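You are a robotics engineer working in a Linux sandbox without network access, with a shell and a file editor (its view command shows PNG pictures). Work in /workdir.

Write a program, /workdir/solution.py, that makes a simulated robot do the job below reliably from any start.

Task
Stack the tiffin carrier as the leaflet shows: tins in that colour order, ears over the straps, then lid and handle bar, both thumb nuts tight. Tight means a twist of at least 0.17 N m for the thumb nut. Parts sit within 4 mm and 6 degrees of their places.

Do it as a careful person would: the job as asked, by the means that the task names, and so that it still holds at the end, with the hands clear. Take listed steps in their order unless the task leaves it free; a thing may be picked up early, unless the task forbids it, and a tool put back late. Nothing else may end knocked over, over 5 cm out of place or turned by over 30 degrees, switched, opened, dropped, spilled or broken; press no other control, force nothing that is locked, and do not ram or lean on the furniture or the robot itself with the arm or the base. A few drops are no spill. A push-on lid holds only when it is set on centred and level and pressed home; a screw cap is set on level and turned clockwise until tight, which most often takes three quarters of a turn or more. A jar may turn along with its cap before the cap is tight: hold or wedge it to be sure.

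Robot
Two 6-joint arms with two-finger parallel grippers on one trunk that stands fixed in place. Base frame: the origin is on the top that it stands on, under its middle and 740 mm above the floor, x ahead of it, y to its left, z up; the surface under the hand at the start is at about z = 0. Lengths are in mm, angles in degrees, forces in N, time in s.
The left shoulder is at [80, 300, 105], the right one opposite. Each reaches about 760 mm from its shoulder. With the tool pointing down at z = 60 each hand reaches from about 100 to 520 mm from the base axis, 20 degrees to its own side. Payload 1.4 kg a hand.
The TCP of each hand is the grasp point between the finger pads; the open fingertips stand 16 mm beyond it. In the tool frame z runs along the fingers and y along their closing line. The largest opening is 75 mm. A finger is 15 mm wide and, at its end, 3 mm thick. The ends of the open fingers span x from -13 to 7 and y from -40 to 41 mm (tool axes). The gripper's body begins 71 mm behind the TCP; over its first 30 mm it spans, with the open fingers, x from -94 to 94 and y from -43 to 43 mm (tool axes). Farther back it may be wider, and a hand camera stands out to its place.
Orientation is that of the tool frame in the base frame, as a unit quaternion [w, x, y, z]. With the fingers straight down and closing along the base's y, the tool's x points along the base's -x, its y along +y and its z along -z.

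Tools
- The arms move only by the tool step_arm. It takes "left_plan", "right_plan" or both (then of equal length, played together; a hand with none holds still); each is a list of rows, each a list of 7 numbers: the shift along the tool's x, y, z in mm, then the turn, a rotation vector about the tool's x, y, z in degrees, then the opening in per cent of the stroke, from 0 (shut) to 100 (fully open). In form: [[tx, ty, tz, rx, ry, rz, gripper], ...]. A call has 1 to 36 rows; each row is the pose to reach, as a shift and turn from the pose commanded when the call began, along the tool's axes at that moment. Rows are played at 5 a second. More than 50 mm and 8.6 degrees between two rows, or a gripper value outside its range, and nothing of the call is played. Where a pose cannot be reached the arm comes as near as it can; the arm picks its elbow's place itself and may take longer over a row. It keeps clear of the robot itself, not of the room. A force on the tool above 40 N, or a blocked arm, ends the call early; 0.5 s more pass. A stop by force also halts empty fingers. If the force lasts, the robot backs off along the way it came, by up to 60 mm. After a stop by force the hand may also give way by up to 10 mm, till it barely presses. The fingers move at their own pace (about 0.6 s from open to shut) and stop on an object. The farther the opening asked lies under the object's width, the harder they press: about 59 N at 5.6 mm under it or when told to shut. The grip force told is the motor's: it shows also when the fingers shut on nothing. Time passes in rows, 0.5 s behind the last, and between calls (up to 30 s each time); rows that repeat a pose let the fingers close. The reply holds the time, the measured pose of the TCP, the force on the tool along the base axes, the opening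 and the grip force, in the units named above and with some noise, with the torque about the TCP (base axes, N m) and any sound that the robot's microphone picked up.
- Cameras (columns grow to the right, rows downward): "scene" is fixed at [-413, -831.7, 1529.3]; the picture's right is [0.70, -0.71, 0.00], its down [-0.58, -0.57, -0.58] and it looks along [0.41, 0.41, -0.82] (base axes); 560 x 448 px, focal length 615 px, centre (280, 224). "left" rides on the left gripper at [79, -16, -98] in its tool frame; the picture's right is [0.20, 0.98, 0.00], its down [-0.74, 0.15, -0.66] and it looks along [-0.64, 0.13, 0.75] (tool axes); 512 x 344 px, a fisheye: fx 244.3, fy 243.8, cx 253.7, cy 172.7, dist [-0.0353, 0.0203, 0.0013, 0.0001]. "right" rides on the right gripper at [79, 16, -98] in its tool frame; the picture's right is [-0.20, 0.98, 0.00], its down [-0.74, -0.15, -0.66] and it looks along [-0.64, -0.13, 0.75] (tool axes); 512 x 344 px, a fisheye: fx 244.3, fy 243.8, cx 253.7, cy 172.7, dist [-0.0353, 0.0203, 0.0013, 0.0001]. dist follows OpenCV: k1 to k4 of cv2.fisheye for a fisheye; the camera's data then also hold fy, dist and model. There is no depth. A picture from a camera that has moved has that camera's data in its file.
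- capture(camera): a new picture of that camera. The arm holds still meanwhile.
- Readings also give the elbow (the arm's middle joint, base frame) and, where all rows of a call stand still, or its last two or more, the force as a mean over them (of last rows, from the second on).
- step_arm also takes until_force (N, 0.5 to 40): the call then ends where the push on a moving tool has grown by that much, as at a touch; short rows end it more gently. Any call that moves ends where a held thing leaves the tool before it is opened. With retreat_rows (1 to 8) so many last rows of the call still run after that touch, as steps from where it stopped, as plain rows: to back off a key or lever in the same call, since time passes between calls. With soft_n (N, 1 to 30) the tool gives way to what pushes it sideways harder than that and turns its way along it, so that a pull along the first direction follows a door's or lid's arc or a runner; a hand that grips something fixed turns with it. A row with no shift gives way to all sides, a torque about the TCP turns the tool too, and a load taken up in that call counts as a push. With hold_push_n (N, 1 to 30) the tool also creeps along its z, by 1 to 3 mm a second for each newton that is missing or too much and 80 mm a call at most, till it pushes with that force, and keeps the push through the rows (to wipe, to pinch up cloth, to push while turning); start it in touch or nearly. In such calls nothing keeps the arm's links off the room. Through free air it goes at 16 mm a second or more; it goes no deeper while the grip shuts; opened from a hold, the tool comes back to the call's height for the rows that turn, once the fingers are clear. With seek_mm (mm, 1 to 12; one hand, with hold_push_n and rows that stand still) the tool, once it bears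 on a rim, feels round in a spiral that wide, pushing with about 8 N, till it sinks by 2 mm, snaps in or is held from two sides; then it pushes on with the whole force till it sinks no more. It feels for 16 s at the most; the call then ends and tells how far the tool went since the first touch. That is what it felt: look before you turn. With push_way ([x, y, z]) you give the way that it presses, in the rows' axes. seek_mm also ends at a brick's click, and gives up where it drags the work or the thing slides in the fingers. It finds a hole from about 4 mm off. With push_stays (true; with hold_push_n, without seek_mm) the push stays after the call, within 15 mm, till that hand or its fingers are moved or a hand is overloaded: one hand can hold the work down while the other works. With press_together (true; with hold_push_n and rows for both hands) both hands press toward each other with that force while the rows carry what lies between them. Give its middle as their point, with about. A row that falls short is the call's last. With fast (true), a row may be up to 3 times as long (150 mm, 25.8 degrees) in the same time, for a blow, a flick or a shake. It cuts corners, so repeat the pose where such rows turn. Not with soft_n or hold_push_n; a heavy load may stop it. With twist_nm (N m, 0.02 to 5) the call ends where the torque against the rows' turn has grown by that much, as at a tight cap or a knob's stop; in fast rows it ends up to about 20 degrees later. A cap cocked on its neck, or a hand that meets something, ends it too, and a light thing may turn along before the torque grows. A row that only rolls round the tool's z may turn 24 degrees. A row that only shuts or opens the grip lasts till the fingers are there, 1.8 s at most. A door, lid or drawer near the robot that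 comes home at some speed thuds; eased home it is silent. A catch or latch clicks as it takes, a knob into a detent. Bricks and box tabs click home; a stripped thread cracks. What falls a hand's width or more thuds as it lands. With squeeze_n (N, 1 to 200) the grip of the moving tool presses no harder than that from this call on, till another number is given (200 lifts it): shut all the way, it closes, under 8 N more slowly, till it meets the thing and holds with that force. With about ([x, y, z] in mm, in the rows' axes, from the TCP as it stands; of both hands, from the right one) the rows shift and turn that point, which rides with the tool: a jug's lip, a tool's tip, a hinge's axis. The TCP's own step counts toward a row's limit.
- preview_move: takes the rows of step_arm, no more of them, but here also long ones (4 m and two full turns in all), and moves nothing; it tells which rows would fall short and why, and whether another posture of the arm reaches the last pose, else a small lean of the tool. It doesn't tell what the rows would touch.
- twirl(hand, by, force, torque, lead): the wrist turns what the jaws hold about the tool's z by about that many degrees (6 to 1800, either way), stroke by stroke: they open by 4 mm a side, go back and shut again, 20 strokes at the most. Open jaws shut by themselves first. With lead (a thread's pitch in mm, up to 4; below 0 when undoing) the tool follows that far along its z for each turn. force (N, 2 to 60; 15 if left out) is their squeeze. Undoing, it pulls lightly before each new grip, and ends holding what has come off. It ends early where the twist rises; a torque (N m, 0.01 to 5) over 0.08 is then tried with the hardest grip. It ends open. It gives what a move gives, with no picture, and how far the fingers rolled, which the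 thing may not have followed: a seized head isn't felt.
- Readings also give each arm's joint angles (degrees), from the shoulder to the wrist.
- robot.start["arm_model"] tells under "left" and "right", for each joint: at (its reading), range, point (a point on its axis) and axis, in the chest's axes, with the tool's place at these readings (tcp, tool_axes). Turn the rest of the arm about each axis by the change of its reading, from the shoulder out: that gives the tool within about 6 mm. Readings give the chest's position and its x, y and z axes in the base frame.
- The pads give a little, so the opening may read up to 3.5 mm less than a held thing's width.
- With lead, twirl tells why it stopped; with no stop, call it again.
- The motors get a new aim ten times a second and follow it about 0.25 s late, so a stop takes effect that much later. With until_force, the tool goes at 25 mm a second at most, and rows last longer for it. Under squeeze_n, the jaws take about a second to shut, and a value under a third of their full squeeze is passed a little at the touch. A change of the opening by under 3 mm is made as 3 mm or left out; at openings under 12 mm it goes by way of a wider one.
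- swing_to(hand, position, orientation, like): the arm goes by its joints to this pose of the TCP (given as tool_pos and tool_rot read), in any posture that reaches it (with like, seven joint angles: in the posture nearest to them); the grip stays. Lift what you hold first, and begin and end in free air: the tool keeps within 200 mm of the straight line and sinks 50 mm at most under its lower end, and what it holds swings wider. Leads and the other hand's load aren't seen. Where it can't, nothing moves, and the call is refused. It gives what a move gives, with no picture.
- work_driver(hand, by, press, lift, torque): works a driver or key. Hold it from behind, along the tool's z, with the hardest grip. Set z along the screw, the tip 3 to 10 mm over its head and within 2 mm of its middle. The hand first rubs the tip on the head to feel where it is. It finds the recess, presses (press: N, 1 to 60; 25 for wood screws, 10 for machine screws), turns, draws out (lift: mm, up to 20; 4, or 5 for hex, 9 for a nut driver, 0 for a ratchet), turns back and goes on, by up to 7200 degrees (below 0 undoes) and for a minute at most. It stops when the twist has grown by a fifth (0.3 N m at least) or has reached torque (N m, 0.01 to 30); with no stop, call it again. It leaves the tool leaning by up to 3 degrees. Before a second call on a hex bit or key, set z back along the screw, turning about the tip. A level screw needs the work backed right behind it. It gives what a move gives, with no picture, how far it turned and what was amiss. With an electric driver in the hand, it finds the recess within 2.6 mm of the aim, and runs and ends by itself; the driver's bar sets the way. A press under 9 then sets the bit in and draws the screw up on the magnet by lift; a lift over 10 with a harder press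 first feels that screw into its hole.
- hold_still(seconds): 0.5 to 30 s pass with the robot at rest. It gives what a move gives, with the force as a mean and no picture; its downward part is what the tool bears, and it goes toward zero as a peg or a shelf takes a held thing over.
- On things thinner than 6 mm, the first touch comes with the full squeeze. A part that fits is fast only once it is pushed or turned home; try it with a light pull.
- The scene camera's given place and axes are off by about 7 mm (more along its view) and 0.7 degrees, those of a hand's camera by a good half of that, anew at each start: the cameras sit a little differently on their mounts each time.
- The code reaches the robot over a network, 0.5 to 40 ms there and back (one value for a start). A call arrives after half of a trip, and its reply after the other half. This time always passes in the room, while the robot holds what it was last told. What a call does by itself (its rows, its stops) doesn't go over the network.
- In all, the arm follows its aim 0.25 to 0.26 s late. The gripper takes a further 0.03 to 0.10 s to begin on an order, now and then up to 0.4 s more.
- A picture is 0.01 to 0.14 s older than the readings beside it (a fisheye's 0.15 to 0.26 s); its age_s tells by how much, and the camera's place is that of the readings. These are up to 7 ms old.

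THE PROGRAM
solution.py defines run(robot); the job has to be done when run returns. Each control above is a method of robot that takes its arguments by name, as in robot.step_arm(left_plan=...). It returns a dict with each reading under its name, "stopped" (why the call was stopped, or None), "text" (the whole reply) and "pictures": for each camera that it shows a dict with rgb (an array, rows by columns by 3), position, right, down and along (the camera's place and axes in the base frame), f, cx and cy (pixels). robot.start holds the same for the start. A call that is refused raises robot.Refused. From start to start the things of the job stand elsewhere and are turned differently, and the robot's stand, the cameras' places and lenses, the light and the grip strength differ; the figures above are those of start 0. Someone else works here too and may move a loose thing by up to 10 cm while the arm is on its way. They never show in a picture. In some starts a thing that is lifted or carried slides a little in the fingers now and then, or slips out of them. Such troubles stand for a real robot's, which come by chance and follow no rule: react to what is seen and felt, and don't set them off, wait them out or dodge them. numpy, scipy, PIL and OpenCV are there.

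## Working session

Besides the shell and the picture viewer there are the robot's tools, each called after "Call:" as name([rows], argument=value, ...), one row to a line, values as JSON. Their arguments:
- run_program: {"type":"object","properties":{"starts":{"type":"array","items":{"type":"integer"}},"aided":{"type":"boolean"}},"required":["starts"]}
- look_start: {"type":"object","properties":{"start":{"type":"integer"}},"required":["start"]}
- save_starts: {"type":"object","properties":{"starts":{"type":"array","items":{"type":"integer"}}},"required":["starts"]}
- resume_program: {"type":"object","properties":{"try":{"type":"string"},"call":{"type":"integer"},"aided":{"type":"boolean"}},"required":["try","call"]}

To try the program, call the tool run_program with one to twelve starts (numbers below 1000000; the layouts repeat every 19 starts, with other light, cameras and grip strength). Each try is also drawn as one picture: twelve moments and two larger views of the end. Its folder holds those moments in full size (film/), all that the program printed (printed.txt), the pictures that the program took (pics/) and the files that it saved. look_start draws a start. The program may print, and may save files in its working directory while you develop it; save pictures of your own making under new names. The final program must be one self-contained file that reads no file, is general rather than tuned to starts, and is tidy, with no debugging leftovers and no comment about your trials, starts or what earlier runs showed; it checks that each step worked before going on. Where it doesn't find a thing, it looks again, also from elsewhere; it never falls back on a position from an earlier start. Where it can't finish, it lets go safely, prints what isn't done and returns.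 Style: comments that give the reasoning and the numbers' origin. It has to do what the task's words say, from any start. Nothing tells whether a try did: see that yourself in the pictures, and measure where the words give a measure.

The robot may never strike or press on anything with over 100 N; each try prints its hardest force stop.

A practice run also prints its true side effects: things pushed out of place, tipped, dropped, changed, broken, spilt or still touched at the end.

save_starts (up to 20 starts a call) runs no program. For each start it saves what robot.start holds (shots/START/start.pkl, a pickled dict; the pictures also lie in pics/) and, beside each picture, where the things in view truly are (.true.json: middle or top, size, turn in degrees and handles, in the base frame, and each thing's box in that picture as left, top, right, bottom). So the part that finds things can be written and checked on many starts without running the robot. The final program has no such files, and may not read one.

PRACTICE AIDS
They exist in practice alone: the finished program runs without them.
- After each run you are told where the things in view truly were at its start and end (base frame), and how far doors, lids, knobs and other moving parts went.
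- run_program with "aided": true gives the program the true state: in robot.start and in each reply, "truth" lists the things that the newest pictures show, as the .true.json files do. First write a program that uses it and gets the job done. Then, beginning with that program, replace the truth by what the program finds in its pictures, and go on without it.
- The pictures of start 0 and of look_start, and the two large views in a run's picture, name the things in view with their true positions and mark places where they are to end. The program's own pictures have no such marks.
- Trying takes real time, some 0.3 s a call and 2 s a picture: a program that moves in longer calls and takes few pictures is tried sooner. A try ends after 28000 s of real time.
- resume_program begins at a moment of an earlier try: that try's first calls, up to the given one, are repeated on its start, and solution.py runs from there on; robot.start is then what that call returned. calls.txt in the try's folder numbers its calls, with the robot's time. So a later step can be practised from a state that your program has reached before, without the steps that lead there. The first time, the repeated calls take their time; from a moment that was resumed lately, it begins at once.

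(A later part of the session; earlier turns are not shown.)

Call:
run_program(starts=[2,7,8,16,20,22,24,28,31,33,34,36], aided=true)

```text
start 2: the program ran to its end; ended at 1286 s after 897 calls; force stops 0; side effects: none; picture: runs/027_start2/film.png
truly, at the start (base frame, mm): tiffin carrier frame middle [343.0, -36.0, 86.0], turned 44.0 degrees; tiffin tin middle [419.0, -298.0, 31.0], turned 91.0 degrees; tiffin tin middle [240.0, 159.0, 31.0], turned 96.0 degrees; tiffin tin middle [429.0, 168.0, 31.0], turned -88.0 degrees; tiffin lid middle [235.0, -243.0, 22.0], turned 78.0 degrees; handle bar middle [350.0, 281.0, 30.0], turned 2.0 degrees; thumb nut middle [451.0, 333.0, 15.0], turned 166.0 degrees; thumb nut middle [311.0, 347.0, 15.0], turned 179.0 degrees; parts board middle [337.0, -257.0, 4.0], turned -92.0 degrees; parts board middle [352.0, 226.0, 4.0], turned -88.0 degrees; face towel middle [451.0, -458.0, 24.0], its own corners [[440.0, -392.0, 18.0], [481.0, -469.0, 3.0], [481.0, -397.0, 22.0], [351.0, -553.0, 4.0]], 24% lying open; tiffin carrier leaflet middle [636.0, -43.0, 133.0], turned -90.0 degrees; gift napkin middle [461.0, -628.0, 18.0], its own corners [[406.0, -704.0, 25.0], [506.0, -669.0, 2.0], [506.0, -670.0, 20.0], [362.0, -624.0, 5.0]], 22% lying open; ribbon spool middle [677.0, -595.0, 15.0], turned 90.0 degrees
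truly, at the end (base frame, mm): tiffin carrier frame middle [340.0, -35.0, 86.0], turned 37.0 degrees; tiffin tin middle [340.0, -34.0, 31.0], turned -142.0 degrees; tiffin tin middle [340.0, -35.0, 72.0], turned 38.0 degrees; tiffin tin middle [341.0, -35.0, 113.0], turned -142.0 degrees; tiffin lid middle [342.0, -35.0, 143.0], turned 125.0 degrees; handle bar middle [342.0, -35.0, 179.0], turned 37.0 degrees; thumb nut middle [286.0, -76.0, 170.0], turned 21.0 degrees; thumb nut middle [395.0, 6.0, 170.0], turned 11.0 degrees; face towel middle [451.0, -458.0, 24.0], its own corners [[440.0, -392.0, 18.0], [481.0, -469.0, 3.0], [481.0, -397.0, 22.0], [351.0, -553.0, 4.0]], 24% lying open; parts board middle [352.0, 226.0, 4.0], turned -88.0 degrees; parts board middle [337.0, -257.0, 4.0], turned -92.0 degrees; gift napkin middle [461.0, -628.0, 18.0], its own corners [[406.0, -704.0, 25.0], [506.0, -669.0, 2.0], [506.0, -670.0, 20.0], [362.0, -624.0, 5.0]], 22% lying open
Setback: the tin didn't come along.
left: []

start 7: the program ran to its end; ended at 1397 s after 981 calls; force stops 0; side effects: none; picture: runs/027_start7/film.png
truly, at the start (base frame, mm): tiffin carrier frame middle [413.0, -200.0, 86.0], turned 6.0 degrees; tiffin tin middle [400.0, -440.0, 31.0], turned 14.0 degrees; tiffin tin middle [253.0, 5.0, 31.0], turned -93.0 degrees; tiffin tin middle [403.0, -3.0, 31.0], turned -93.0 degrees; tiffin lid middle [223.0, -422.0, 22.0], turned 21.0 degrees; handle bar middle [335.0, 116.0, 30.0], turned -3.0 degrees; thumb nut middle [468.0, 201.0, 11.0], turned -140.0 degrees; thumb nut middle [489.0, 115.0, 10.0], turned -88.0 degrees; parts board middle [336.0, -385.0, 4.0], turned -85.0 degrees; tiffin carrier leaflet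 middle [619.0, -196.0, 133.0], turned -88.0 degrees; parts board middle [331.0, 61.0, 4.0], turned -93.0 degrees; ribbon spool middle [667.0, 435.0, 15.0], turned 90.0 degrees; face towel middle [451.0, -608.0, 24.0], its own corners [[440.0, -542.0, 18.0], [481.0, -619.0, 3.0], [481.0, -547.0, 22.0], [351.0, -703.0, 4.0]], 24% lying open
truly, at the end (base frame, mm): tiffin carrier frame middle [412.0, -202.0, 86.0], turned -4.0 degrees; tiffin tin middle [412.0, -202.0, 31.0], turned -3.0 degrees; tiffin tin middle [411.0, -202.0, 72.0], turned 176.0 degrees; tiffin tin middle [412.0, -202.0, 113.0], turned 176.0 degrees; tiffin lid middle [410.0, -203.0, 143.0], turned 60.0 degrees; handle bar middle [413.0, -202.0, 179.0], turned -4.0 degrees; thumb nut middle [344.0, -197.0, 170.0], turned 17.0 degrees; thumb nut middle [480.0, -206.0, 170.0], turned 83.0 degrees; parts board middle [336.0, -385.0, 4.0], turned -85.0 degrees; face towel middle [451.0, -608.0, 24.0], its own corners [[440.0, -542.0, 18.0], [481.0, -619.0, 3.0], [481.0, -547.0, 22.0], [351.0, -703.0, 4.0]], 24% lying open; parts board middle [327.0, 60.0, 4.0], turned -92.0 degrees; ribbon spool middle [667.0, 435.0, 15.0], turned 90.0 degrees
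Setback: the thumb nut isn't where it was.
left: []

start 8: the program ran to its end; ended at 1354 s after 904 calls; force stops 0; side effects: none; picture: runs/027_start8/film.png
truly, at the start (base frame, mm): tiffin carrier frame middle [339.0, -55.0, 86.0], turned 7.0 degrees; tiffin tin middle [431.0, -259.0, 31.0], turned 84.0 degrees; tiffin tin middle [271.0, 158.0, 31.0], turned -94.0 degrees; tiffin tin middle [420.0, 148.0, 31.0], turned -94.0 degrees; tiffin lid middle [265.0, -263.0, 22.0], turned -85.0 degrees; handle bar middle [343.0, 291.0, 30.0], turned -165.0 degrees; thumb nut middle [474.0, 293.0, 15.0], turned -139.0 degrees; thumb nut middle [387.0, 359.0, 10.0], turned 24.0 degrees; parts board middle [340.0, -257.0, 4.0], turned -85.0 degrees; parts board middle [350.0, 213.0, 4.0], turned -94.0 degrees; face towel middle [451.0, -458.0, 24.0], its own corners [[440.0, -392.0, 18.0], [481.0, -469.0, 3.0], [481.0, -397.0, 22.0], [351.0, -553.0, 4.0]], 24% lying open; tiffin carrier leaflet middle [623.0, -82.0, 133.0], turned -91.0 degrees; gift napkin middle [461.0, -628.0, 18.0], its own corners [[406.0, -704.0, 25.0], [506.0, -669.0, 2.0], [506.0, -670.0, 20.0], [362.0, -624.0, 5.0]], 22% lying open; ribbon spool middle [667.0, 585.0, 15.0], turned 90.0 degrees
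truly, at the end (base frame, mm): tiffin carrier frame middle [338.0, -55.0, 86.0], turned 4.0 degrees; tiffin tin middle [339.0, -55.0, 31.0], turned -176.0 degrees; tiffin tin middle [338.0, -56.0, 72.0], turned -176.0 degrees; tiffin tin middle [338.0, -56.0, 113.0], turned -176.0 degrees; tiffin lid middle [336.0, -57.0, 143.0], turned -60.0 degrees; handle bar middle [338.0, -55.0, 179.0], turned -176.0 degrees; thumb nut middle [406.0, -50.0, 170.0], turned 13.0 degrees; thumb nut middle [270.0, -60.0, 170.0], turned -165.0 degrees; face towel middle [451.0, -458.0, 24.0], its own corners [[440.0, -392.0, 18.0], [481.0, -469.0, 3.0], [481.0, -397.0, 22.0], [351.0, -553.0, 4.0]], 24% lying open; parts board middle [350.0, 213.0, 4.0], turned -94.0 degrees; parts board middle [340.0, -257.0, 4.0], turned -85.0 degrees; gift napkin middle [461.0, -628.0, 18.0], its own corners [[406.0, -704.0, 25.0], [506.0, -669.0, 2.0], [506.0, -670.0, 20.0], [362.0, -624.0, 5.0]], 22% lying open
Setback: a straight move lies beyond the arm's reach.
left: []

start 16: the program ran to its end; ended at 1289 s after 925 calls; force stops 0; side effects: none; picture: runs/027_start16/film.png
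truly, at the start (base frame, mm): tiffin carrier frame middle [297.0, -145.0, 86.0], turned 34.0 degrees; tiffin tin middle [420.0, -362.0, 31.0], turned -93.0 degrees; tiffin tin middle [256.0, 69.0, 31.0], turned 3.0 degrees; tiffin tin middle [428.0, 52.0, 31.0], turned -90.0 degrees; tiffin lid middle [225.0, -376.0, 22.0], turned 25.0 degrees; handle bar middle [353.0, 168.0, 30.0], turned 0.0 degrees; thumb nut middle [309.0, 225.0, 15.0], turned 90.0 degrees; thumb nut middle [473.0, 209.0, 15.0], turned 85.0 degrees; parts board middle [345.0, -359.0, 4.0], turned -93.0 degrees; parts board middle [353.0, 113.0, 4.0], turned -90.0 degrees; tiffin carrier leaflet middle [624.0, -155.0, 133.0], turned -93.0 degrees; face towel middle [451.0, -558.0, 24.0], its own corners [[440.0, -492.0, 18.0], [481.0, -569.0, 3.0], [481.0, -497.0, 22.0], [351.0, -653.0, 4.0]], 24% lying open
truly, at the end (base frame, mm): tiffin carrier frame middle [302.0, -142.0, 86.0], turned 27.0 degrees; tiffin tin middle [303.0, -142.0, 31.0], turned 27.0 degrees; tiffin tin middle [303.0, -142.0, 72.0], turned 27.0 degrees; tiffin tin middle [302.0, -143.0, 113.0], turned -153.0 degrees; tiffin lid middle [301.0, -143.0, 143.0], turned 86.0 degrees; handle bar middle [302.0, -141.0, 179.0], turned 26.0 degrees; thumb nut middle [363.0, -111.0, 170.0], turned -4.0 degrees; thumb nut middle [240.0, -173.0, 170.0], turned -27.0 degrees; parts board middle [346.0, -358.0, 4.0], turned -93.0 degrees; face towel middle [451.0, -558.0, 24.0], its own corners [[440.0, -492.0, 18.0], [481.0, -569.0, 3.0], [481.0, -497.0, 22.0], [351.0, -653.0, 4.0]], 24% lying open; parts board middle [353.0, 113.0, 4.0], turned -90.0 degrees; gift napkin middle [461.0, -728.0, 18.0], its own corners [[406.0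, -804.0, 25.0], [506.0, -769.0, 2.0], [506.0, -770.0, 20.0], [362.0, -724.0, 5.0]], 22% lying open
Setback: the right arm stopped (stopped in row 5 (right hand): the held thing left the tool; the commanded pose is now the measured one).
left: []

start 20: the program ran to its end; ended at 1422 s after 961 calls; force stops 0; side effects: none; picture: runs/027_start20/film.png
truly, at the start (base frame, mm): tiffin carrier frame middle [339.0, -197.0, 86.0], turned 156.0 degrees; tiffin tin middle [369.0, -407.0, 31.0], turned -88.0 degrees; tiffin tin middle [192.0, 18.0, 31.0], turned 97.0 degrees; tiffin tin middle [379.0, 7.0, 31.0], turned -90.0 degrees; tiffin lid middle [176.0, -427.0, 22.0], turned -167.0 degrees; handle bar middle [441.0, 192.0, 30.0], turned -85.0 degrees; thumb nut middle [276.0, 214.0, 11.0], turned 4.0 degrees; thumb nut middle [341.0, 221.0, 12.0], turned -6.0 degrees; tiffin carrier leaflet middle [575.0, -213.0, 133.0], turned -89.0 degrees; parts board middle [294.0, -409.0, 4.0], turned -88.0 degrees; parts board middle [304.0, 67.0, 4.0], turned -90.0 degrees; ribbon spool middle [617.0, 435.0, 15.0], turned 90.0 degrees; face towel middle [401.0, -608.0, 24.0], its own corners [[390.0, -542.0, 18.0], [431.0, -619.0, 3.0], [431.0, -547.0, 22.0], [301.0, -703.0, 4.0]], 24% lying open
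truly, at the end (base frame, mm): tiffin carrier frame middle [334.0, -195.0, 86.0], turned 147.0 degrees; tiffin tin middle [335.0, -195.0, 31.0], turned -33.0 degrees; tiffin tin middle [334.0, -196.0, 72.0], turned -33.0 degrees; tiffin tin middle [333.0, -195.0, 113.0], turned 147.0 degrees; tiffin lid middle [332.0, -196.0, 143.0], turned -143.0 degrees; handle bar middle [334.0, -196.0, 179.0], turned 146.0 degrees; thumb nut middle [391.0, -233.0, 170.0], turned 110.0 degrees; thumb nut middle [277.0, -157.0, 170.0], turned 27.0 degrees; parts board middle [294.0, -409.0, 4.0], turned -88.0 degrees; face towel middle [401.0, -608.0, 24.0], its own corners [[390.0, -542.0, 18.0], [431.0, -619.0, 3.0], [431.0, -547.0, 22.0], [301.0, -703.0, 4.0]], 24% lying open; ribbon spool middle [617.0, 435.0, 15.0], turned 90.0 degrees; parts board middle [304.0, 67.0, 4.0], turned -90.0 degrees; gift napkin middle [411.0, -778.0, 18.0], its own corners [[356.0, -854.0, 25.0], [456.0, -819.0, 2.0], [456.0, -820.0, 20.0], [312.0, -774.0, 5.0]], 22% lying open
Setback: the thumb nut is nowhere to be seen.
left: []

start 22: the program ran to its end; ended at 1383 s after 956 calls; force stops 0; side effects: none; picture: runs/027_start22/film.png
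truly, at the start (base frame, mm): tiffin carrier frame middle [404.0, -134.0, 86.0], turned -159.0 degrees; tiffin tin middle [410.0, -384.0, 31.0], turned 92.0 degrees; tiffin tin middle [251.0, 63.0, 31.0], turned -180.0 degrees; tiffin tin middle [411.0, 49.0, 31.0], turned -91.0 degrees; tiffin lid middle [232.0, -312.0, 22.0], turned 95.0 degrees; handle bar middle [339.0, 166.0, 30.0], turned -1.0 degrees; thumb nut middle [364.0, 258.0, 11.0], turned -27.0 degrees; thumb nut middle [430.0, 207.0, 15.0], turned -3.0 degrees; parts board middle [346.0, -338.0, 4.0], turned -90.0 degrees; parts board middle [338.0, 111.0, 4.0], turned -91.0 degrees; face towel middle [451.0, -558.0, 24.0], its own corners [[440.0, -492.0, 18.0], [481.0, -569.0, 3.0], [481.0, -497.0, 22.0], [351.0, -653.0, 4.0]], 24% lying open; tiffin carrier leaflet middle [626.0, -95.0, 133.0], turned -90.0 degrees
truly, at the end (base frame, mm): tiffin carrier frame middle [402.0, -133.0, 86.0], turned -162.0 degrees; tiffin tin middle [403.0, -133.0, 31.0], turned -163.0 degrees; tiffin tin middle [403.0, -133.0, 72.0], turned -162.0 degrees; tiffin tin middle [402.0, -133.0, 113.0], turned -162.0 degrees; tiffin lid middle [401.0, -134.0, 143.0], turned 157.0 degrees; handle bar middle [403.0, -132.0, 179.0], turned 18.0 degrees; thumb nut middle [467.0, -112.0, 170.0], turned 108.0 degrees; thumb nut middle [337.0, -153.0, 170.0], turned -81.0 degrees; parts board middle [346.0, -338.0, 4.0], turned -90.0 degrees; face towel middle [451.0, -558.0, 24.0], its own corners [[440.0, -492.0, 18.0], [481.0, -569.0, 3.0], [481.0, -497.0, 22.0], [351.0, -653.0, 4.0]], 24% lying open; parts board middle [338.0, 111.0, 4.0], turned -91.0 degrees; gift napkin middle [461.0, -728.0, 18.0], its own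 corners [[406.0, -804.0, 25.0], [506.0, -769.0, 2.0], [506.0, -770.0, 20.0], [362.0, -724.0, 5.0]], 22% lying open
Setback: the thumb nut isn't to be seen on its stud.
Setback: the thumb nut isn't to be seen on its stud.
left: []

start 24: the program ran to its end; ended at 1232 s after 879 calls; force stops 0; side effects: none; picture: runs/027_start24/film.png
truly, at the start (base frame, mm): tiffin carrier frame middle [328.0, -185.0, 86.0], turned -84.0 degrees; tiffin tin middle [375.0, -442.0, 31.0], turned -178.0 degrees; tiffin tin middle [191.0, 10.0, 31.0], turned 175.0 degrees; tiffin tin middle [377.0, 0.0, 31.0], turned -90.0 degrees; tiffin lid middle [183.0, -400.0, 22.0], turned 4.0 degrees; handle bar middle [257.0, 216.0, 29.0], turned -87.0 degrees; thumb nut middle [326.0, 163.0, 15.0], turned 128.0 degrees; thumb nut middle [423.0, 143.0, 15.0], turned -22.0 degrees; tiffin carrier leaflet middle [575.0, -213.0, 133.0], turned -92.0 degrees; parts board middle [296.0, -415.0, 4.0], turned -89.0 degrees; parts board middle [302.0, 60.0, 4.0], turned -90.0 degrees; ribbon spool middle [617.0, 435.0, 15.0], turned 90.0 degrees; face towel middle [401.0, -608.0, 24.0], its own corners [[390.0, -542.0, 18.0], [431.0, -619.0, 3.0], [431.0, -547.0, 22.0], [301.0, -703.0, 4.0]], 24% lying open
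truly, at the end (base frame, mm): tiffin carrier frame middle [331.0, -184.0, 86.0], turned -89.0 degrees; tiffin tin middle [331.0, -184.0, 31.0], turned -88.0 degrees; tiffin tin middle [331.0, -185.0, 72.0], turned 92.0 degrees; tiffin tin middle [331.0, -185.0, 113.0], turned -88.0 degrees; tiffin lid middle [331.0, -184.0, 143.0], turned 97.0 degrees; handle bar middle [331.0, -183.0, 179.0], turned -88.0 degrees; thumb nut middle [329.0, -116.0, 170.0], turned 82.0 degrees; thumb nut middle [332.0, -253.0, 170.0], turned -57.0 degrees; parts board middle [296.0, -415.0, 4.0], turned -89.0 degrees; face towel middle [401.0, -608.0, 24.0], its own corners [[390.0, -542.0, 18.0], [431.0, -619.0, 3.0], [431.0, -547.0, 22.0], [301.0, -703.0, 4.0]], 24% lying open; parts board middle [302.0, 60.0, 4.0], turned -90.0 degrees; gift napkin middle [411.0, -778.0, 18.0], its own corners [[356.0, -854.0, 25.0], [456.0, -819.0, 2.0], [456.0, -820.0, 20.0], [312.0, -774.0, 5.0]], 22% lying open
Setback: the thumb nut isn't to be seen on its stud.
left: []

start 28: the program ran to its end; ended at 1323 s after 901 calls; force stops 0; side effects: none; picture: runs/027_start28/film.png
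truly, at the start (base frame, mm): tiffin carrier frame middle [290.0, -67.0, 86.0], turned -3.0 degrees; tiffin tin middle [442.0, -262.0, 31.0], turned -91.0 degrees; tiffin tin middle [277.0, 150.0, 31.0], turned -90.0 degrees; tiffin tin middle [427.0, 150.0, 31.0], turned -90.0 degrees; tiffin lid middle [263.0, -258.0, 22.0], turned 17.0 degrees; handle bar middle [352.0, 265.0, 30.0], turned 0.0 degrees; thumb nut middle [476.0, 306.0, 15.0], turned -108.0 degrees; thumb nut middle [311.0, 349.0, 15.0], turned -176.0 degrees; parts board middle [367.0, -261.0, 4.0], turned -91.0 degrees; parts board middle [352.0, 210.0, 4.0], turned -90.0 degrees; face towel middle [451.0, -458.0, 24.0], its own corners [[440.0, -392.0, 18.0], [481.0, -469.0, 3.0], [481.0, -397.0, 22.0], [351.0, -553.0, 4.0]], 24% lying open; tiffin carrier leaflet middle [627.0, -45.0, 133.0], turned -90.0 degrees; gift napkin middle [461.0, -628.0, 18.0], its own corners [[406.0, -704.0, 25.0], [506.0, -669.0, 2.0], [506.0, -670.0, 20.0], [362.0, -624.0, 5.0]], 22% lying open; ribbon spool middle [667.0, 585.0, 15.0], turned 90.0 degrees
truly, at the end (base frame, mm): tiffin carrier frame middle [287.0, -68.0, 86.0], turned -7.0 degrees; tiffin tin middle [287.0, -68.0, 31.0], turned -7.0 degrees; tiffin tin middle [288.0, -69.0, 72.0], turned 173.0 degrees; tiffin tin middle [287.0, -68.0, 113.0], turned 174.0 degrees; tiffin lid middle [287.0, -69.0, 143.0], turned 65.0 degrees; handle bar middle [287.0, -68.0, 179.0], turned -7.0 degrees; thumb nut middle [219.0, -60.0, 170.0], turned 148.0 degrees; thumb nut middle [355.0, -76.0, 170.0], turned 89.0 degrees; face towel middle [451.0, -458.0, 24.0], its own corners [[440.0, -392.0, 18.0], [481.0, -469.0, 3.0], [481.0, -397.0, 22.0],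 [351.0, -553.0, 4.0]], 24% lying open; parts board middle [352.0, 210.0, 4.0], turned -90.0 degrees; gift napkin middle [461.0, -628.0, 18.0], its own corners [[406.0, -704.0, 25.0], [506.0, -669.0, 2.0], [506.0, -670.0, 20.0], [362.0, -624.0, 5.0]], 22% lying open; parts board middle [367.0, -261.0, 4.0], turned -91.0 degrees
Setback: the thumb nut is nowhere to be seen.
left: []

start 31: the program ran to its end; ended at 1414 s after 1046 calls; force stops 0; side effects: none; picture: runs/027_start31/film.png
truly, at the start (base frame, mm): tiffin carrier frame middle [368.0, -53.0, 86.0], turned -1.0 degrees; tiffin tin middle [427.0, -239.0, 31.0], turned -88.0 degrees; tiffin tin middle [273.0, 132.0, 31.0], turned -94.0 degrees; tiffin tin middle [423.0, 122.0, 31.0], turned -94.0 degrees; tiffin lid middle [252.0, -284.0, 22.0], turned 175.0 degrees; handle bar middle [492.0, 291.0, 30.0], turned 130.0 degrees; thumb nut middle [317.0, 284.0, 15.0], turned -173.0 degrees; thumb nut middle [368.0, 323.0, 15.0], turned -149.0 degrees; parts board middle [352.0, -241.0, 4.0], turned -88.0 degrees; parts board middle [352.0, 187.0, 4.0], turned -94.0 degrees; face towel middle [451.0, -458.0, 24.0], its own corners [[440.0, -392.0, 18.0], [481.0, -469.0, 3.0], [481.0, -397.0, 22.0], [351.0, -553.0, 4.0]], 24% lying open; tiffin carrier leaflet middle [623.0, -24.0, 133.0], turned -89.0 degrees; gift napkin middle [461.0, -628.0, 18.0], its own corners [[406.0, -704.0, 25.0], [506.0, -669.0, 2.0], [506.0, -670.0, 20.0], [362.0, -624.0, 5.0]], 22% lying open
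truly, at the end (base frame, mm): tiffin carrier frame middle [367.0, -53.0, 86.0], turned -5.0 degrees; tiffin tin middle [368.0, -53.0, 31.0], turned -5.0 degrees; tiffin tin middle [368.0, -53.0, 72.0], turned 175.0 degrees; tiffin tin middle [367.0, -53.0, 113.0], turned 176.0 degrees; tiffin lid middle [366.0, -54.0, 143.0], turned -157.0 degrees; handle bar middle [368.0, -52.0, 179.0], turned 175.0 degrees; thumb nut middle [435.0, -58.0, 170.0], turned 67.0 degrees; thumb nut middle [299.0, -47.0, 170.0], turned 83.0 degrees; face towel middle [451.0, -458.0, 24.0], its own corners [[440.0, -392.0, 18.0], [481.0, -469.0, 3.0], [481.0, -397.0, 22.0], [351.0, -553.0, 4.0]], 24% lying open; parts board middle [352.0, 187.0, 4.0], turned -94.0 degrees; gift napkin middle [461.0, -628.0, 18.0], its own corners [[406.0, -704.0, 25.0], [506.0, -669.0, 2.0], [506.0, -670.0, 20.0], [362.0, -624.0, 5.0]], 22% lying open; parts board middle [352.0, -241.0, 4.0], turned -88.0 degrees
left: []

start 33: the program ran to its end; ended at 1342 s after 932 calls; force stops 0; side effects: none; picture: runs/027_start33/film.png
truly, at the start (base frame, mm): tiffin carrier frame middle [382.0, -67.0, 86.0], turned -91.0 degrees; tiffin tin middle [420.0, -255.0, 31.0], turned -90.0 degrees; tiffin tin middle [245.0, 167.0, 31.0], turned -96.0 degrees; tiffin tin middle [394.0, 151.0, 31.0], turned -96.0 degrees; tiffin lid middle [259.0, -265.0, 22.0], turned 18.0 degrees; handle bar middle [407.0, 265.0, 30.0], turned 177.0 degrees; thumb nut middle [309.0, 376.0, 12.0], turned -2.0 degrees; thumb nut middle [430.0, 328.0, 15.0], turned 78.0 degrees; parts board middle [345.0, -254.0, 4.0], turned -90.0 degrees; parts board middle [326.0, 219.0, 4.0], turned -96.0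 degrees; face towel middle [451.0, -458.0, 24.0], its own corners [[440.0, -392.0, 18.0], [481.0, -469.0, 3.0], [481.0, -397.0, 22.0], [351.0, -553.0, 4.0]], 24% lying open; tiffin carrier leaflet middle [611.0, -38.0, 133.0], turned -91.0 degrees; gift napkin middle [461.0, -628.0, 18.0], its own corners [[406.0, -704.0, 25.0], [506.0, -669.0, 2.0], [506.0, -670.0, 20.0], [362.0, -624.0, 5.0]], 22% lying open; ribbon spool middle [677.0, -595.0, 15.0], turned 90.0 degrees
truly, at the end (base frame, mm): tiffin carrier frame middle [382.0, -65.0, 86.0], turned -98.0 degrees; tiffin tin middle [382.0, -65.0, 31.0], turned -97.0 degrees; tiffin tin middle [383.0, -65.0, 72.0], turned -98.0 degrees; tiffin tin middle [382.0, -65.0, 113.0], turned -98.0 degrees; tiffin lid middle [381.0, -65.0, 143.0], turned 46.0 degrees; handle bar middle [382.0, -64.0, 179.0], turned 82.0 degrees; thumb nut middle [391.0, 3.0, 170.0], turned 99.0 degrees; thumb nut middle [373.0, -133.0, 170.0], turned -96.0 degrees; face towel middle [451.0, -458.0, 24.0], its own corners [[440.0, -392.0, 18.0], [481.0, -469.0, 3.0], [481.0, -397.0, 22.0], [351.0, -553.0, 4.0]], 24% lying open; parts board middle [326.0, 219.0, 4.0], turned -96.0 degrees; gift napkin middle [461.0, -628.0, 18.0], its own corners [[406.0, -704.0, 25.0], [506.0, -669.0, 2.0], [506.0, -670.0, 20.0], [362.0, -624.0, 5.0]], 22% lying open; parts board middle [345.0, -254.0, 4.0], turned -90.0 degrees
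Setback: the tin isn't where it was.
left: []

start 34: the program ran to its end; ended at 1238 s after 877 calls; force stops 0; side effects: none; picture: runs/027_start34/film.png
truly, at the start (base frame, mm): tiffin carrier frame middle [349.0, -147.0, 86.0], turned -98.0 degrees; tiffin tin middle [409.0, -327.0, 31.0], turned 3.0 degrees; tiffin tin middle [228.0, 91.0, 31.0], turned -97.0 degrees; tiffin tin middle [384.0, 55.0, 31.0], turned 70.0 degrees; tiffin lid middle [241.0, -366.0, 22.0], turned -177.0 degrees; handle bar middle [316.0, 196.0, 30.0], turned -7.0 degrees; thumb nut middle [352.0, 259.0, 15.0], turned -88.0 degrees; thumb nut middle [447.0, 245.0, 15.0], turned -52.0 degrees; parts board middle [347.0, -348.0, 4.0], turned -90.0 degrees; parts board middle [309.0, 141.0, 4.0], turned -97.0 degrees; tiffin carrier leaflet middle [629.0, -156.0, 133.0], turned -92.0 degrees; face towel middle [451.0, -558.0, 24.0], its own corners [[440.0, -492.0, 18.0], [481.0, -569.0, 3.0], [481.0, -497.0, 22.0], [351.0, -653.0, 4.0]], 24% lying open; ribbon spool middle [667.0, 485.0, 15.0], turned 90.0 degrees
truly, at the end (base frame, mm): tiffin carrier frame middle [353.0, -145.0, 86.0], turned -105.0 degrees; tiffin tin middle [353.0, -145.0, 31.0], turned 75.0 degrees; tiffin tin middle [353.0, -145.0, 72.0], turned -105.0 degrees; tiffin tin middle [352.0, -145.0, 113.0], turned 75.0 degrees; tiffin lid middle [353.0, -146.0, 143.0], turned -109.0 degrees; handle bar middle [353.0, -145.0, 179.0], turned -104.0 degrees; thumb nut middle [370.0, -79.0, 170.0], turned -147.0 degrees; thumb nut middle [335.0, -211.0, 170.0], turned 163.0 degrees; parts board middle [347.0, -348.0, 4.0], turned -90.0 degrees; face towel middle [451.0, -558.0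, 24.0], its own corners [[440.0, -492.0, 18.0], [481.0, -569.0, 3.0], [481.0, -497.0, 22.0], [351.0, -653.0, 4.0]], 24% lying open; parts board middle [309.0, 141.0, 4.0], turned -97.0 degrees; gift napkin middle [461.0, -728.0, 18.0], its own corners [[406.0, -804.0, 25.0], [506.0, -769.0, 2.0], [506.0, -770.0, 20.0], [362.0, -724.0, 5.0]], 22% lying open
left: []

start 36: the program ran to its end; ended at 1562 s after 1128 calls; force stops 0; side effects: none; picture: runs/027_start36/film.png
truly, at the start (base frame, mm): tiffin carrier frame middle [353.0, -159.0, 86.0], turned -89.0 degrees; tiffin tin middle [420.0, -365.0, 31.0], turned -96.0 degrees; tiffin tin middle [275.0, 62.0, 31.0], turned -95.0 degrees; tiffin tin middle [426.0, 32.0, 31.0], turned -83.0 degrees; tiffin lid middle [236.0, -372.0, 22.0], turned 51.0 degrees; handle bar middle [371.0, 184.0, 30.0], turned 177.0 degrees; thumb nut middle [344.0, 264.0, 11.0], turned -18.0 degrees; thumb nut middle [388.0, 242.0, 15.0], turned -26.0 degrees; parts board middle [345.0, -357.0, 4.0], turned -96.0 degrees; parts board middle [355.0, 115.0, 4.0], turned -95.0 degrees; tiffin carrier leaflet middle [633.0, -139.0, 133.0], turned -91.0 degrees; face towel middle [451.0, -558.0, 24.0], its own corners [[440.0, -492.0, 18.0], [481.0, -569.0, 3.0], [481.0, -497.0, 22.0], [351.0, -653.0, 4.0]], 24% lying open; ribbon spool middle [667.0, 485.0, 15.0], turned 90.0 degrees
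truly, at the end (base frame, mm): tiffin carrier frame middle [357.0, -151.0, 86.0], turned -110.0 degrees; tiffin tin middle [357.0, -151.0, 31.0], turned -109.0 degrees; tiffin tin middle [358.0, -152.0, 72.0], turned -110.0 degrees; tiffin tin middle [358.0, -152.0, 113.0], turned -110.0 degrees; tiffin lid middle [356.0, -153.0, 143.0], turned 102.0 degrees; handle bar middle [358.0, -151.0, 179.0], turned 71.0 degrees; thumb nut middle [334.0, -216.0, 170.0], turned -175.0 degrees; thumb nut middle [381.0, -87.0, 170.0], turned -151.0 degrees; parts board middle [345.0, -357.0, 4.0], turned -96.0 degrees; face towel middle [451.0, -558.0, 24.0], its own corners [[440.0, -492.0, 18.0], [481.0, -569.0, 3.0], [481.0, -497.0, 22.0], [351.0, -653.0, 4.0]], 24% lying open; parts board middle [355.0, 115.0, 4.0], turned -95.0 degrees; gift napkin middle [461.0, -728.0, 18.0], its own corners [[406.0, -804.0, 25.0], [506.0, -769.0, 2.0], [506.0, -770.0, 20.0], [362.0, -724.0, 5.0]], 22% lying open
Setback: the thumb nut is nowhere to be seen.
Setback: the right hand can't take the handle bar where it lies.
Setback: the thumb nut isn't to be seen on its stud.
Setback: the thumb nut isn't to be seen on its stud.
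left: []
```

```bash
cd /workdir; cp -r src /workdir/dev/src027; for r in runs/027_*; do echo "== $r"; grep -a "SETBACK\|NO VANT" $r/dev.txt | cut -c1-170; grep -a "dipped" $r/dev.txt | awk '{printf "%s ", ($4=="tin"?"t":($4=="handle"?"b":"n"))}'; echo; done
```

```text
== runs/027_start16
27 47s NO VANTAGE left [280.00  60.00  20.00] 0
224 249s SETBACK the right arm stopped (stopped in row 5 (right hand): the held thing left the tool; the commanded pose is now the measured one) ['put_lid', 'bring', 'tra
t t t t t t b b b n n 
== runs/027_start2
168 203s SETBACK the tin didn't come along ['stack_tin', 'bring', 'take']
t t t t t t b n n 
== runs/027_start20
30 54s NO VANTAGE left [340.00   0.00  10.00] 0
39 79s NO VANTAGE right [180.00 -40.00  10.00] 0
43 87s NO VANTAGE left [340.00   0.00  10.00] 0
55 114s NO VANTAGE right [180.00 -40.00  10.00] 0
62 127s NO VANTAGE left [180.00  40.00  10.00] 0
73 147s NO VANTAGE right [ 500.00 -200.00   10.00] 0
77 153s NO VANTAGE left [420.00   0.00  10.00] 0
77 153s NO VANTAGE right [ 500.00 -120.00   10.00] 0
80 157s SETBACK the thumb nut is nowhere to be seen ['survey', 'find']
95 180s NO VANTAGE right [330.00  20.00  20.00] 0
t t t t t t t b n n n 
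== runs/027_start22
11 18s NO VANTAGE right [ 230.00 -330.00   20.00] 0
24 42s NO VANTAGE left [280.00  60.00  20.00] 0
737 1130s SETBACK the thumb nut isn't to be seen on its stud ['tighten', 'tighten', 'reach', 'measure']
776 1185s SETBACK the thumb nut isn't to be seen on its stud ['tighten', 'tighten', 'reach', 'measure']
t t t t t t t b n n n 
== runs/027_start24
566 786s SETBACK the thumb nut isn't to be seen on its stud ['screw_on', 'run_down', 'measure']
t t t t t t b n n 
== runs/027_start28
38 68s NO VANTAGE left [260.00 120.00  10.00] 0
38 68s NO VANTAGE left [460.00 160.00  10.00] 0
46 83s NO VANTAGE left [460.00 120.00  10.00] 0
50 91s NO VANTAGE right [ 460.00 -280.00   10.00] 0
69 128s NO VANTAGE right [ 300.00 -280.00   10.00] 0
70 132s NO VANTAGE left [300.00 120.00  10.00] 0
70 132s SETBACK the thumb nut is nowhere to be seen ['survey', 'find']
t t t t t t b n n 
== runs/027_start31
t t t t t t t t t t t t t t t b n n 
== runs/027_start33
38 71s NO VANTAGE left [300.00 160.00  10.00] 0
38 71s NO VANTAGE left [380.00 160.00  10.00] 0
38 71s NO VANTAGE left [220.00 120.00  10.00] 0
190 228s SETBACK the tin isn't where it was ['stack_tin', 'bring', 'take']
t t t t t t t b n n 
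== runs/027_start34
t t t t t t b n n n n 
== runs/027_start36
27 48s NO VANTAGE left [280.00  60.00  20.00] 0
38 66s NO VANTAGE left [460.00  40.00  10.00] 0
41 71s NO VANTAGE left [460.00   0.00  10.00] 0
53 94s NO VANTAGE right [ 460.00 -360.00   10.00] 0
60 106s NO VANTAGE left [300.00  40.00  10.00] 0
61 108s NO VANTAGE right [ 260.00 -400.00   10.00] 0
65 116s NO VANTAGE left [260.00 120.00  10.00] 0
65 116s SETBACK the thumb nut is nowhere to be seen ['survey', 'find']
89 154s NO VANTAGE left [280.00  60.00  20.00] 0
328 397s SETBACK the right hand can't take the handle bar where it lies ['put_bar', 'bring', 'take']
904 1302s SETBACK the thumb nut isn't to be seen on its stud ['tighten', 'tighten', 'measure']
972 1382s SETBACK the thumb nut isn't to be seen on its stud ['tighten', 'tighten', 'measure']
t t t t t t t b n n n 
== runs/027_start7
31 57s NO VANTAGE right [340.00   0.00  10.00] 0
31 57s NO VANTAGE right [420.00 -40.00  10.00] 0
319 368s SETBACK the thumb nut isn't where it was ['screw_on', 'bring', 'take']
344 416s NO VANTAGE right [ 460.00 -200.00   10.00] 0
t t t t t t b n n n 
== runs/027_start8
43 82s NO VANTAGE left [380.00 160.00  10.00] 0
43 82s NO VANTAGE left [300.00 120.00  10.00] 0
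43 82s NO VANTAGE right [ 460.00 -240.00   10.00] 0
43 82s NO VANTAGE left [420.00 200.00  10.00] 0
43 82s NO VANTAGE right [ 260.00 -320.00   10.00] 0
124 179s SETBACK a straight move lies beyond the arm's reach ['stack_tin', 'bring', 'settle', 'glide', 'line']
t t t t t t b n n n 
```

```bash
cd /workdir; cat dev/lg.sh; awk '$1>=715 && $1<=790' runs/027_start22/dev.txt | grep -av "TRUTH\|REL" | cut -c1-220; echo; awk '$1>=550 && $1<=585' runs/027_start24/dev.txt | grep -av "TRUTH\|REL"| cut -c1-220
```

```text
#!/bin/sh
# usage: lg.sh run from-pattern ; short log with nut heights on one line
grep -v " look \|TRUTH\| best \|settle\|NOTE.*stop" /workdir/runs/$1/dev.txt | sed -n "/${2:-.}/,/right stand/p" | sed 's/; the commanded pose is now the measured one//; s/stopped in //' | awk '/nut height/{printf "%s ", $5; h=1; next} h{print ""; h=0} {print substr($0,1,170)}'
716 1099s look r 0.3 lid3:0.89/35/1 tin1:0.93/28/0 tin0:0.69/34/1 nut8:0.95/72/0 nut7:0.94/49/2 fra4:0.78/48/1 lea5:1.00/36/1 | bar6:0.54/39/-1
716 1099s nut height 0.72 [-68.65  -0.13] [-1.81 -0.34  0.35]
718 1104s NOTE step_arm {'stopped': 'stopped in row 5 (right hand): the torque grew by the amount asked; the commanded pose is now the measured one', 'stopped in row 5 (right hand)': 'the torque grew by the amount asked;
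723 1108s look r 0.3 lid3:0.89/35/1 tin1:0.97/31/1 tin0:0.71/36/2 nut8:0.98/72/0 nut7:0.91/51/1 fra4:0.78/48/1 lea5:0.95/36/1 | bar6:0.59/39/-1
723 1108s nut height 0.75S [-68.63  -0.14] [-1.33 -0.23 -1.61]
724 1110s CHECKPOINT 9
725 1114s best r 1719 room 8.6 margin 31.7 cost 4.8 [ 18.00  -1.00   4.00 -34.00  -6.00 -46.00]
728 1119s look r 0.5 lid3:0.79/31/5 nut8:0.75/65/5 bar6:0.73/42/9 nut7:0.85/55/4 lea5:1.00/24/2 | 
729 1121s settle 0 [-0.05 -0.43  1.23 -0.01 -0.19  0.01]
730 1123s press F [-3.0, -2.0, 7.6] T [0.04, -0.12, 0.01] Tz 0.004 w 14.8 0.2 q [ 18  -1  14 -42  -6 -46] 
730 1123s [-2.08 -1.69 -3.11] lean 34.39090297116687
733 1127s look l 0.3 nut7:0.96/52/1 lea5:1.00/20/0 | bar6:0.60/23/-1
735 1129s look l 0.3 nut7:0.96/52/1 lea5:1.00/20/0 | bar6:0.56/23/-1
737 1130s look l 0.3 nut7:0.98/53/0 lea5:1.00/20/0 | bar6:0.56/23/-1
737 1130s SETBACK the thumb nut isn't to be seen on its stud ['tighten', 'tighten', 'reach', 'measure']
745 1143s look r 0.4 lid3:0.87/50/2 tin1:0.68/29/4 tin2:0.65/41/12 nut8:0.91/64/2 bar6:0.62/53/1 lea5:1.00/42/4 | fra4:0.48/51/-1
748 1146s look r 0.3 lid3:0.88/38/5 nut8:0.98/66/1 bar6:0.82/37/4 nut7:0.96/64/1 fra4:0.75/25/2 lea5:1.00/34/1 | 
748 1146s   sits thumb nut True [-1.05  0.89 -3.68  0.67  0.70  0.00] rise -3.6
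748 1146s stroke 43 120.0
751 1153s look r 0.3 lid3:0.86/20/4 bar6:0.81/45/2 nut8:0.97/33/0 nut7:0.96/65/1 lea5:1.00/19/5 | 
754 1156s look r 0.4 lid3:0.81/29/1 bar6:0.65/47/10 nut8:1.00/21/19 nut7:0.82/54/3 lea5:1.00/21/5 | 
756 1159s NOTE step_arm {'stopped': 'stopped in row 3 (right hand): the torque grew by the amount asked; the commanded pose is now the measured one', 'stopped in row 3 (right hand)': 'the torque grew by the amount asked;
761 1163s look r 0.3 lid3:0.90/28/1 bar6:0.62/48/9 nut8:1.00/23/10 nut7:0.84/54/1 lea5:1.00/22/1 | 
761 1163s nut height 0.18S [68.03  0.64] [ 1.15 -1.39 -2.82]
763 1169s best r 1747 room 12.6 margin 16.9 cost 3.9 [ 14.00  10.00 -11.00 -19.00  -2.00 -59.00]
766 1173s look r 0.5 lid3:0.83/33/4 nut8:0.92/66/3 bar6:0.79/36/5 nut7:0.97/66/1 lea5:0.92/22/2 | 
768 1176s settle 1 [-0.02  0.88 -0.69 -0.08 -0.25 -0.23]
769 1178s press F [1.0, -0.2, 11.0] T [0.04, 0.02, 0.01] Tz 0.004 w 14.6 0.0 q [ 14  10   0 -28  -1 -58] 
769 1178s [-0.65 -0.08 -2.99] lean 23.154717778995632
772 1182s look l 0.3 nut7:0.98/51/2 lea5:1.00/20/2 | bar6:0.31/24/-1
774 1184s look l 0.3 nut7:0.96/51/1 lea5:1.00/20/0 | bar6:0.40/23/-1
776 1185s look l 0.2 nut7:0.98/52/0 lea5:1.00/20/0 | bar6:0.41/25/-1
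776 1185s SETBACK the thumb nut isn't to be seen on its stud ['tighten', 'tighten', 'reach', 'measure']
784 1198s look r 0.4 lid3:0.88/49/4 tin1:0.72/27/1 nut8:0.88/66/2 bar6:0.62/46/0 fra4:0.57/55/2 lea5:1.00/48/5 | tin2:0.51/33/-1
787 1202s look r 0.3 lid3:0.83/27/7 nut8:0.58/52/6 bar6:0.82/36/4 nut7:0.98/66/1 lea5:1.00/33/2 | 
787 1202s   sits thumb nut True [-0.48  0.62 -4.05  0.35  0.24  0.00] rise -4.0
787 1202s stroke 43 120.0
790 1208s look r 0.4 lid3:0.90/18/6 bar6:0.85/45/2 nut8:1.00/27/1 nut7:0.86/66/1 lea5:1.00/20/2 | 

550 762s look r 0.5 lid3:0.92/46/2 tin2:0.97/38/3 tin0:0.74/21/2 nut8:1.00/66/0 bar6:0.83/50/2 nut7:0.88/50/1 fra4:0.67/30/0 lea5:1.00/54/1 | 
550 762s   sits thumb nut True [ 0.36  0.09 -0.26 -0.56  0.26 -0.40] rise -0.2
550 762s stroke 31 135.0
553 765s look r 0.2 lid3:0.92/46/1 tin2:0.91/42/3 tin0:0.77/28/2 nut8:0.86/66/1 bar6:0.72/45/8 fra4:0.67/27/8 lea5:0.98/44/3 | nut7:0.82/20/-1
556 768s look r 0.3 lid3:0.95/42/2 tin2:0.91/45/3 tin0:0.79/27/2 nut8:0.78/61/1 fra4:0.90/49/2 lea5:1.00/37/3 | tin1:0.45/40/-1
562 783s look r 0.5 lid3:0.91/42/1 tin2:0.96/44/3 tin0:0.77/24/2 bar6:0.87/21/4 fra4:0.80/49/5 lea5:1.00/37/2 | tin1:0.44/39/-1 nut8:0.72/73/-1
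564 785s look r 0.4 lid3:0.91/41/0 tin2:0.98/53/1 tin0:0.75/26/0 bar6:0.87/21/2 fra4:0.80/50/2 lea5:1.00/37/2 | tin1:0.38/40/-1 nut8:0.78/72/-1
566 786s look r 0.5 lid3:0.91/43/0 tin2:1.00/51/1 tin0:0.72/23/1 bar6:0.82/20/2 fra4:0.77/50/3 lea5:1.00/37/2 | tin1:0.43/40/-1 nut8:0.82/73/-1
566 786s SETBACK the thumb nut isn't to be seen on its stud ['screw_on', 'run_down', 'measure']
573 795s look r 0.5 lid3:0.92/46/4 tin2:0.93/38/7 tin0:0.68/26/2 nut8:0.93/66/0 bar6:0.83/45/1 nut7:0.90/48/1 fra4:0.67/30/2 lea5:1.00/35/2 | tin1:0.09/20/-1
573 795s   sits thumb nut True [ 0.16  0.30  0.12 -0.07  0.28 -0.00] rise 0.1
573 795s stroke 31 135.0
576 798s look r 0.2 lid3:0.93/44/2 tin2:0.93/40/1 tin0:0.75/22/1 nut8:0.95/65/1 bar6:0.76/44/3 fra4:0.67/31/3 lea5:0.96/43/2 | 
579 800s look r 0.5 lid3:0.93/39/1 tin2:0.93/44/2 tin0:0.76/23/1 nut8:0.86/62/0 bar6:0.90/18/1 fra4:0.83/51/3 lea5:1.00/37/1 | tin1:0.48/40/-1
585 815s look r 0.5 lid3:0.93/41/1 tin2:0.91/55/2 tin0:0.73/24/0 nut8:0.81/71/1 bar6:0.96/22/2 fra4:0.84/48/3 lea5:1.00/37/2 | tin1:0.46/39/-1
585 815s nut height 4.79 [-68.15   0.15] [ 0.56 -0.18 -1.32]
```

```bash
cd /workdir; awk '$1>=850 && $1<=1130' runs/027_start36/dev.txt | grep -av "TRUTH\|REL" | cut -c1-200 | head -70
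```

```text
855 1261s look l 1.0 lid3:0.74/48/26 tin2:0.85/24/20 nut7:0.77/58/2 fra4:0.81/25/1 lea5:1.00/51/9 | tin0:0.57/19/-1 bar6:0.31/33/-1
855 1261s turned 0.3
858 1264s settle 3 [-0.97  0.69  0.14 -0.09 -0.10  0.06]
874 1276s twist [ 0.01  0.04  0.02  0.06  0.17  0.11  0.07  0.12  0.14  0.13  0.17  0.17  0.46  0.28 -0.02] friction 0.10
878 1280s look l 0.7 lid3:0.73/47/20 tin1:0.71/19/10 tin2:0.74/44/11 tin0:0.62/19/3 nut7:0.86/54/2 fra4:0.82/31/3 lea5:1.00/51/4 | bar6:0.30/38/-1
878 1280s turned 0.3
880 1282s settle 2 [-0.16  0.88  0.25 -0.08 -0.11 -0.01]
896 1294s twist [0.02 0.14 0.15 0.35 0.16 0.24 0.34 0.21 0.26 0.23 0.27 0.32 0.62 0.21 0.32] friction 0.10
900 1298s look l 1.0 lid3:0.69/49/27 lea5:0.98/51/10 | tin2:0.58/43/-1 nut7:0.51/49/-1 bar6:0.41/25/-1 fra4:0.47/23/-1
902 1300s look l 1.2 lid3:0.73/50/3 fra4:0.60/31/6 lea5:0.98/51/3 | tin1:0.43/28/-1 tin2:0.60/43/-1 nut7:0.78/53/40 bar6:0.47/32/-1
904 1302s look l 0.8 lid3:0.76/47/1 tin1:0.61/29/17 tin2:0.76/44/5 fra4:0.75/25/5 lea5:0.98/51/2 | nut7:0.83/51/36 bar6:0.33/34/-1
904 1302s SETBACK the thumb nut isn't to be seen on its stud ['tighten', 'tighten', 'measure']
914 1318s look r 0.6 lid3:0.85/53/5 nut7:0.98/65/1 bar6:0.95/36/17 nut8:0.93/64/18 fra4:0.67/28/12 lea5:1.00/24/10 | tin0:0.58/34/-1
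914 1318s   sits thumb nut True [-0.04  0.13 -2.89 -1.35  0.31  0.00] rise -2.7
914 1318s stroke 22 82.5
917 1324s look r 0.3 lid3:0.80/18/0 bar6:0.95/39/18 nut7:0.86/66/4 lea5:1.00/32/5 | 
920 1326s look r 0.2 lid3:0.91/20/2 bar6:0.95/38/10 nut7:0.95/65/0 lea5:1.00/26/2 | 
922 1330s NOTE step_arm {'stopped': 'stopped in row 3 (right hand): the torque grew by the amount asked; the commanded pose is now the measured one', 'stopped in row 3 (right hand)': 'the torque grew 
927 1334s look r 0.2 lid3:0.95/18/2 bar6:0.95/39/8 nut7:0.93/65/1 lea5:1.00/26/1 | 
927 1334s nut height 0.59S [68.74  0.39] [ 0.42 -1.48  0.21]
929 1339s best r 1956 room 12.5 margin 13.0 cost 2.8 [ 15.00  10.00 -13.00 -15.00   1.00 -38.00]
932 1344s look r 0.2 lid3:0.94/32/3 bar6:1.00/33/19 nut7:0.96/21/1 nut8:0.98/66/9 lea5:1.00/45/3 | 
933 1346s settle 0 [ 0.02  0.01  1.76 -0.12 -0.05  0.07]
934 1347s press F [0.6, 0.5, 8.9] T [-0.01, 0.1, -0.03] Tz 0.034 w 15.5 0.1 q [ 15  10  -3 -23   1 -37] 
934 1347s [-1.89 -3.52 -3.77] lean 17.245638385715267
937 1352s look l 0.4 lid3:0.81/51/5 nut7:0.94/73/0 bar6:0.67/43/6 nut8:0.94/29/7 lea5:1.00/46/2 | 
956 1368s look l 0.7 lid3:0.80/49/3 tin1:0.84/41/6 tin2:0.67/55/5 nut7:0.63/66/3 fra4:0.71/29/6 lea5:1.00/51/3 | bar6:0.30/31/-1
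956 1368s turned 0.1
957 1370s settle 1 [ 0.52  0.54  0.06 -0.31  0.05 -0.47]
964 1376s twist [0.17 0.30 0.30 0.58 0.31 0.63] friction 0.08
968 1378s look l 1.0 lid3:0.69/50/12 lea5:1.00/52/8 | tin1:0.57/49/-1 tin2:0.53/55/-1 nut7:0.46/67/-1 bar6:0.47/28/-1 fra4:0.40/28/-1
970 1380s look l 0.6 lid3:0.71/50/2 tin2:0.63/57/12 fra4:0.67/28/2 lea5:1.00/52/2 | tin1:0.57/26/-1 nut7:0.88/56/50 bar6:0.21/36/-1 nut8:0.70/25/-1
972 1382s look l 0.8 lid3:0.83/44/1 tin1:0.75/51/8 tin2:0.67/56/5 nut8:0.78/25/11 fra4:0.67/28/3 lea5:1.00/52/1 | nut7:0.93/56/37 bar6:0.26/41/-1
972 1382s SETBACK the thumb nut isn't to be seen on its stud ['tighten', 'tighten', 'measure']
982 1398s look r 0.5 lid3:0.84/36/3 tin1:0.94/33/1M tin0:0.81/45/6 nut7:0.98/65/2 bar6:0.97/37/9 nut8:0.96/65/8 fra4:0.57/38/24 lea5:1.00/26/9 | tin2:0.50/24/-1
982 1398s   sits thumb nut True [-1.08  0.56 -3.60 -0.43  1.24 -0.00] rise -3.4
982 1398s stroke 34 90.0
985 1404s look r 0.4 lid3:0.84/23/3 bar6:0.84/35/13 nut7:0.91/66/1 lea5:1.00/21/10 | 
988 1407s look r 0.3 lid3:0.83/28/6 bar6:0.81/41/3 nut7:0.81/62/1 | 
990 1410s NOTE step_arm {'stopped': 'stopped in row 2 (right hand): the torque grew by the amount asked; the commanded pose is now the measured one', 'stopped in row 2 (right hand)': 'the torque grew 
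995 1414s look r 0.2 lid3:0.87/28/3 bar6:0.85/39/2 nut7:0.89/62/0 | 
995 1414s nut height 0.85S [67.75  0.66] [-0.95  0.23 -2.29]
997 1420s best r 1929 room 10.3 margin 23.3 cost 3.9 [ 14.00  -2.00   2.00 -25.00  -2.00 -56.00]
1000 1424s look r 0.2 lid3:0.94/29/1 bar6:0.97/35/17 nut8:0.98/65/14 lea5:1.00/38/1 | 
1002 1427s settle 1 [-0.19  0.98 -0.62 -0.22 -0.10  0.01]
1003 1428s press F [0.0, -0.8, 8.2] T [-0.02, 0.15, -0.06] Tz 0.056 w 12.7 0.1 q [ 14  -3  13 -34  -2 -55] 
1003 1428s [-2.30 -2.82 -4.03] lean 24.539767749253315
1006 1433s look l 0.3 lid3:0.86/41/4 nut7:0.91/66/6 lea5:1.00/44/0 | bar6:0.48/44/-1 nut8:0.81/25/-1
1025 1450s look l 0.5 lid3:0.81/46/5 tin1:0.63/25/2 tin2:0.80/43/3 nut7:0.71/63/2 nut8:0.82/32/2 fra4:0.75/25/6 lea5:1.00/51/3 | bar6:0.17/33/-1
1025 1450s turned 0.2
1037 1459s settle 11 [ 3.46  1.21  0.48 -0.44  0.16 -1.05]
1045 1465s twist [0.05 0.12 0.24 0.28 0.38 0.48 0.65] friction 0.06
1049 1468s look l 0.9 lid3:0.71/47/8 lea5:1.00/52/10 | tin1:0.37/39/-1 tin2:0.51/51/-1 nut7:0.51/83/-1 bar6:0.19/34/-1 nut8:0.53/32/-1 fra4:0.42/27/-1
1051 1470s look l 0.8 lid3:0.80/47/1 tin1:0.63/28/8 tin2:0.65/49/7 nut7:0.82/59/34 nut8:0.86/42/5 fra4:0.62/25/2 lea5:1.00/52/1 | bar6:0.18/32/-1
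1051 1470s turned 6.0
1054 1478s CHECKPOINT 10
1054 1478s best l 1038 room 12.7 margin 15.1 cost 5.9 [ -51.00   25.00  -26.00  -27.00  -31.00 -103.00]
1058 1488s look l 0.4 lid3:0.90/39/8 nut7:0.91/66/8 bar6:0.76/39/1 nut8:1.00/24/5 | 
1064 1494s settle 5 [ 1.53 -0.11  0.48 -0.27  0.12 -0.81]
1065 1496s press F [0.2, 0.6, 8.3] T [-0.01, 0.01, 0.02] Tz -0.020 w 13.8 0.0 q [ -52   23  -15  -35  -30 -104] 
1065 1496s [-4.67  3.09 -5.19] lean 39.321532992152925
1068 1501s look r 0.6 lid3:0.90/48/16 tin1:0.94/29/25 tin2:0.67/22/0M nut8:0.98/65/1 bar6:0.84/41/6 nut7:0.91/31/5 fra4:0.84/41/12 lea5:1.00/55/3 | tin0:0.58/29/-1
1087 1517s look r 0.4 lid3:0.95/41/26 tin1:0.93/28/18 tin2:0.88/24/31 tin0:0.65/24/13 nut8:0.98/65/13 bar6:0.91/42/11 fra4:0.91/55/25 lea5:1.00/39/3 | nut7:0.75/22/-1
1087 1517s turned 0.6
1088 1518s settle 1 [-0.50 -0.43 -0.84  0.18  0.02 -0.08]
1104 1530s twist [0.11 0.11 0.05 0.13 0.06 0.33 0.16 0.15 0.17 0.17 0.23 0.32 0.28 0.30 0.34] friction 0.06
1108 1534s look r 0.4 lid3:1.00/39/16 tin1:0.76/39/18 tin2:0.88/30/10 tin0:0.67/25/9 nut8:1.00/66/4 bar6:0.89/42/20 fra4:0.82/56/14 lea5:1.00/39/3 | nut7:0.82/20/-1
1108 1534s turned 1.3
1109 1535s settle 1 [ 0.22 -0.37 -0.70  0.12  0.01 -0.08]
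1118 1542s twist [0.11 0.20 0.17 0.07 0.11 0.37 0.36 0.40] friction 0.06
```

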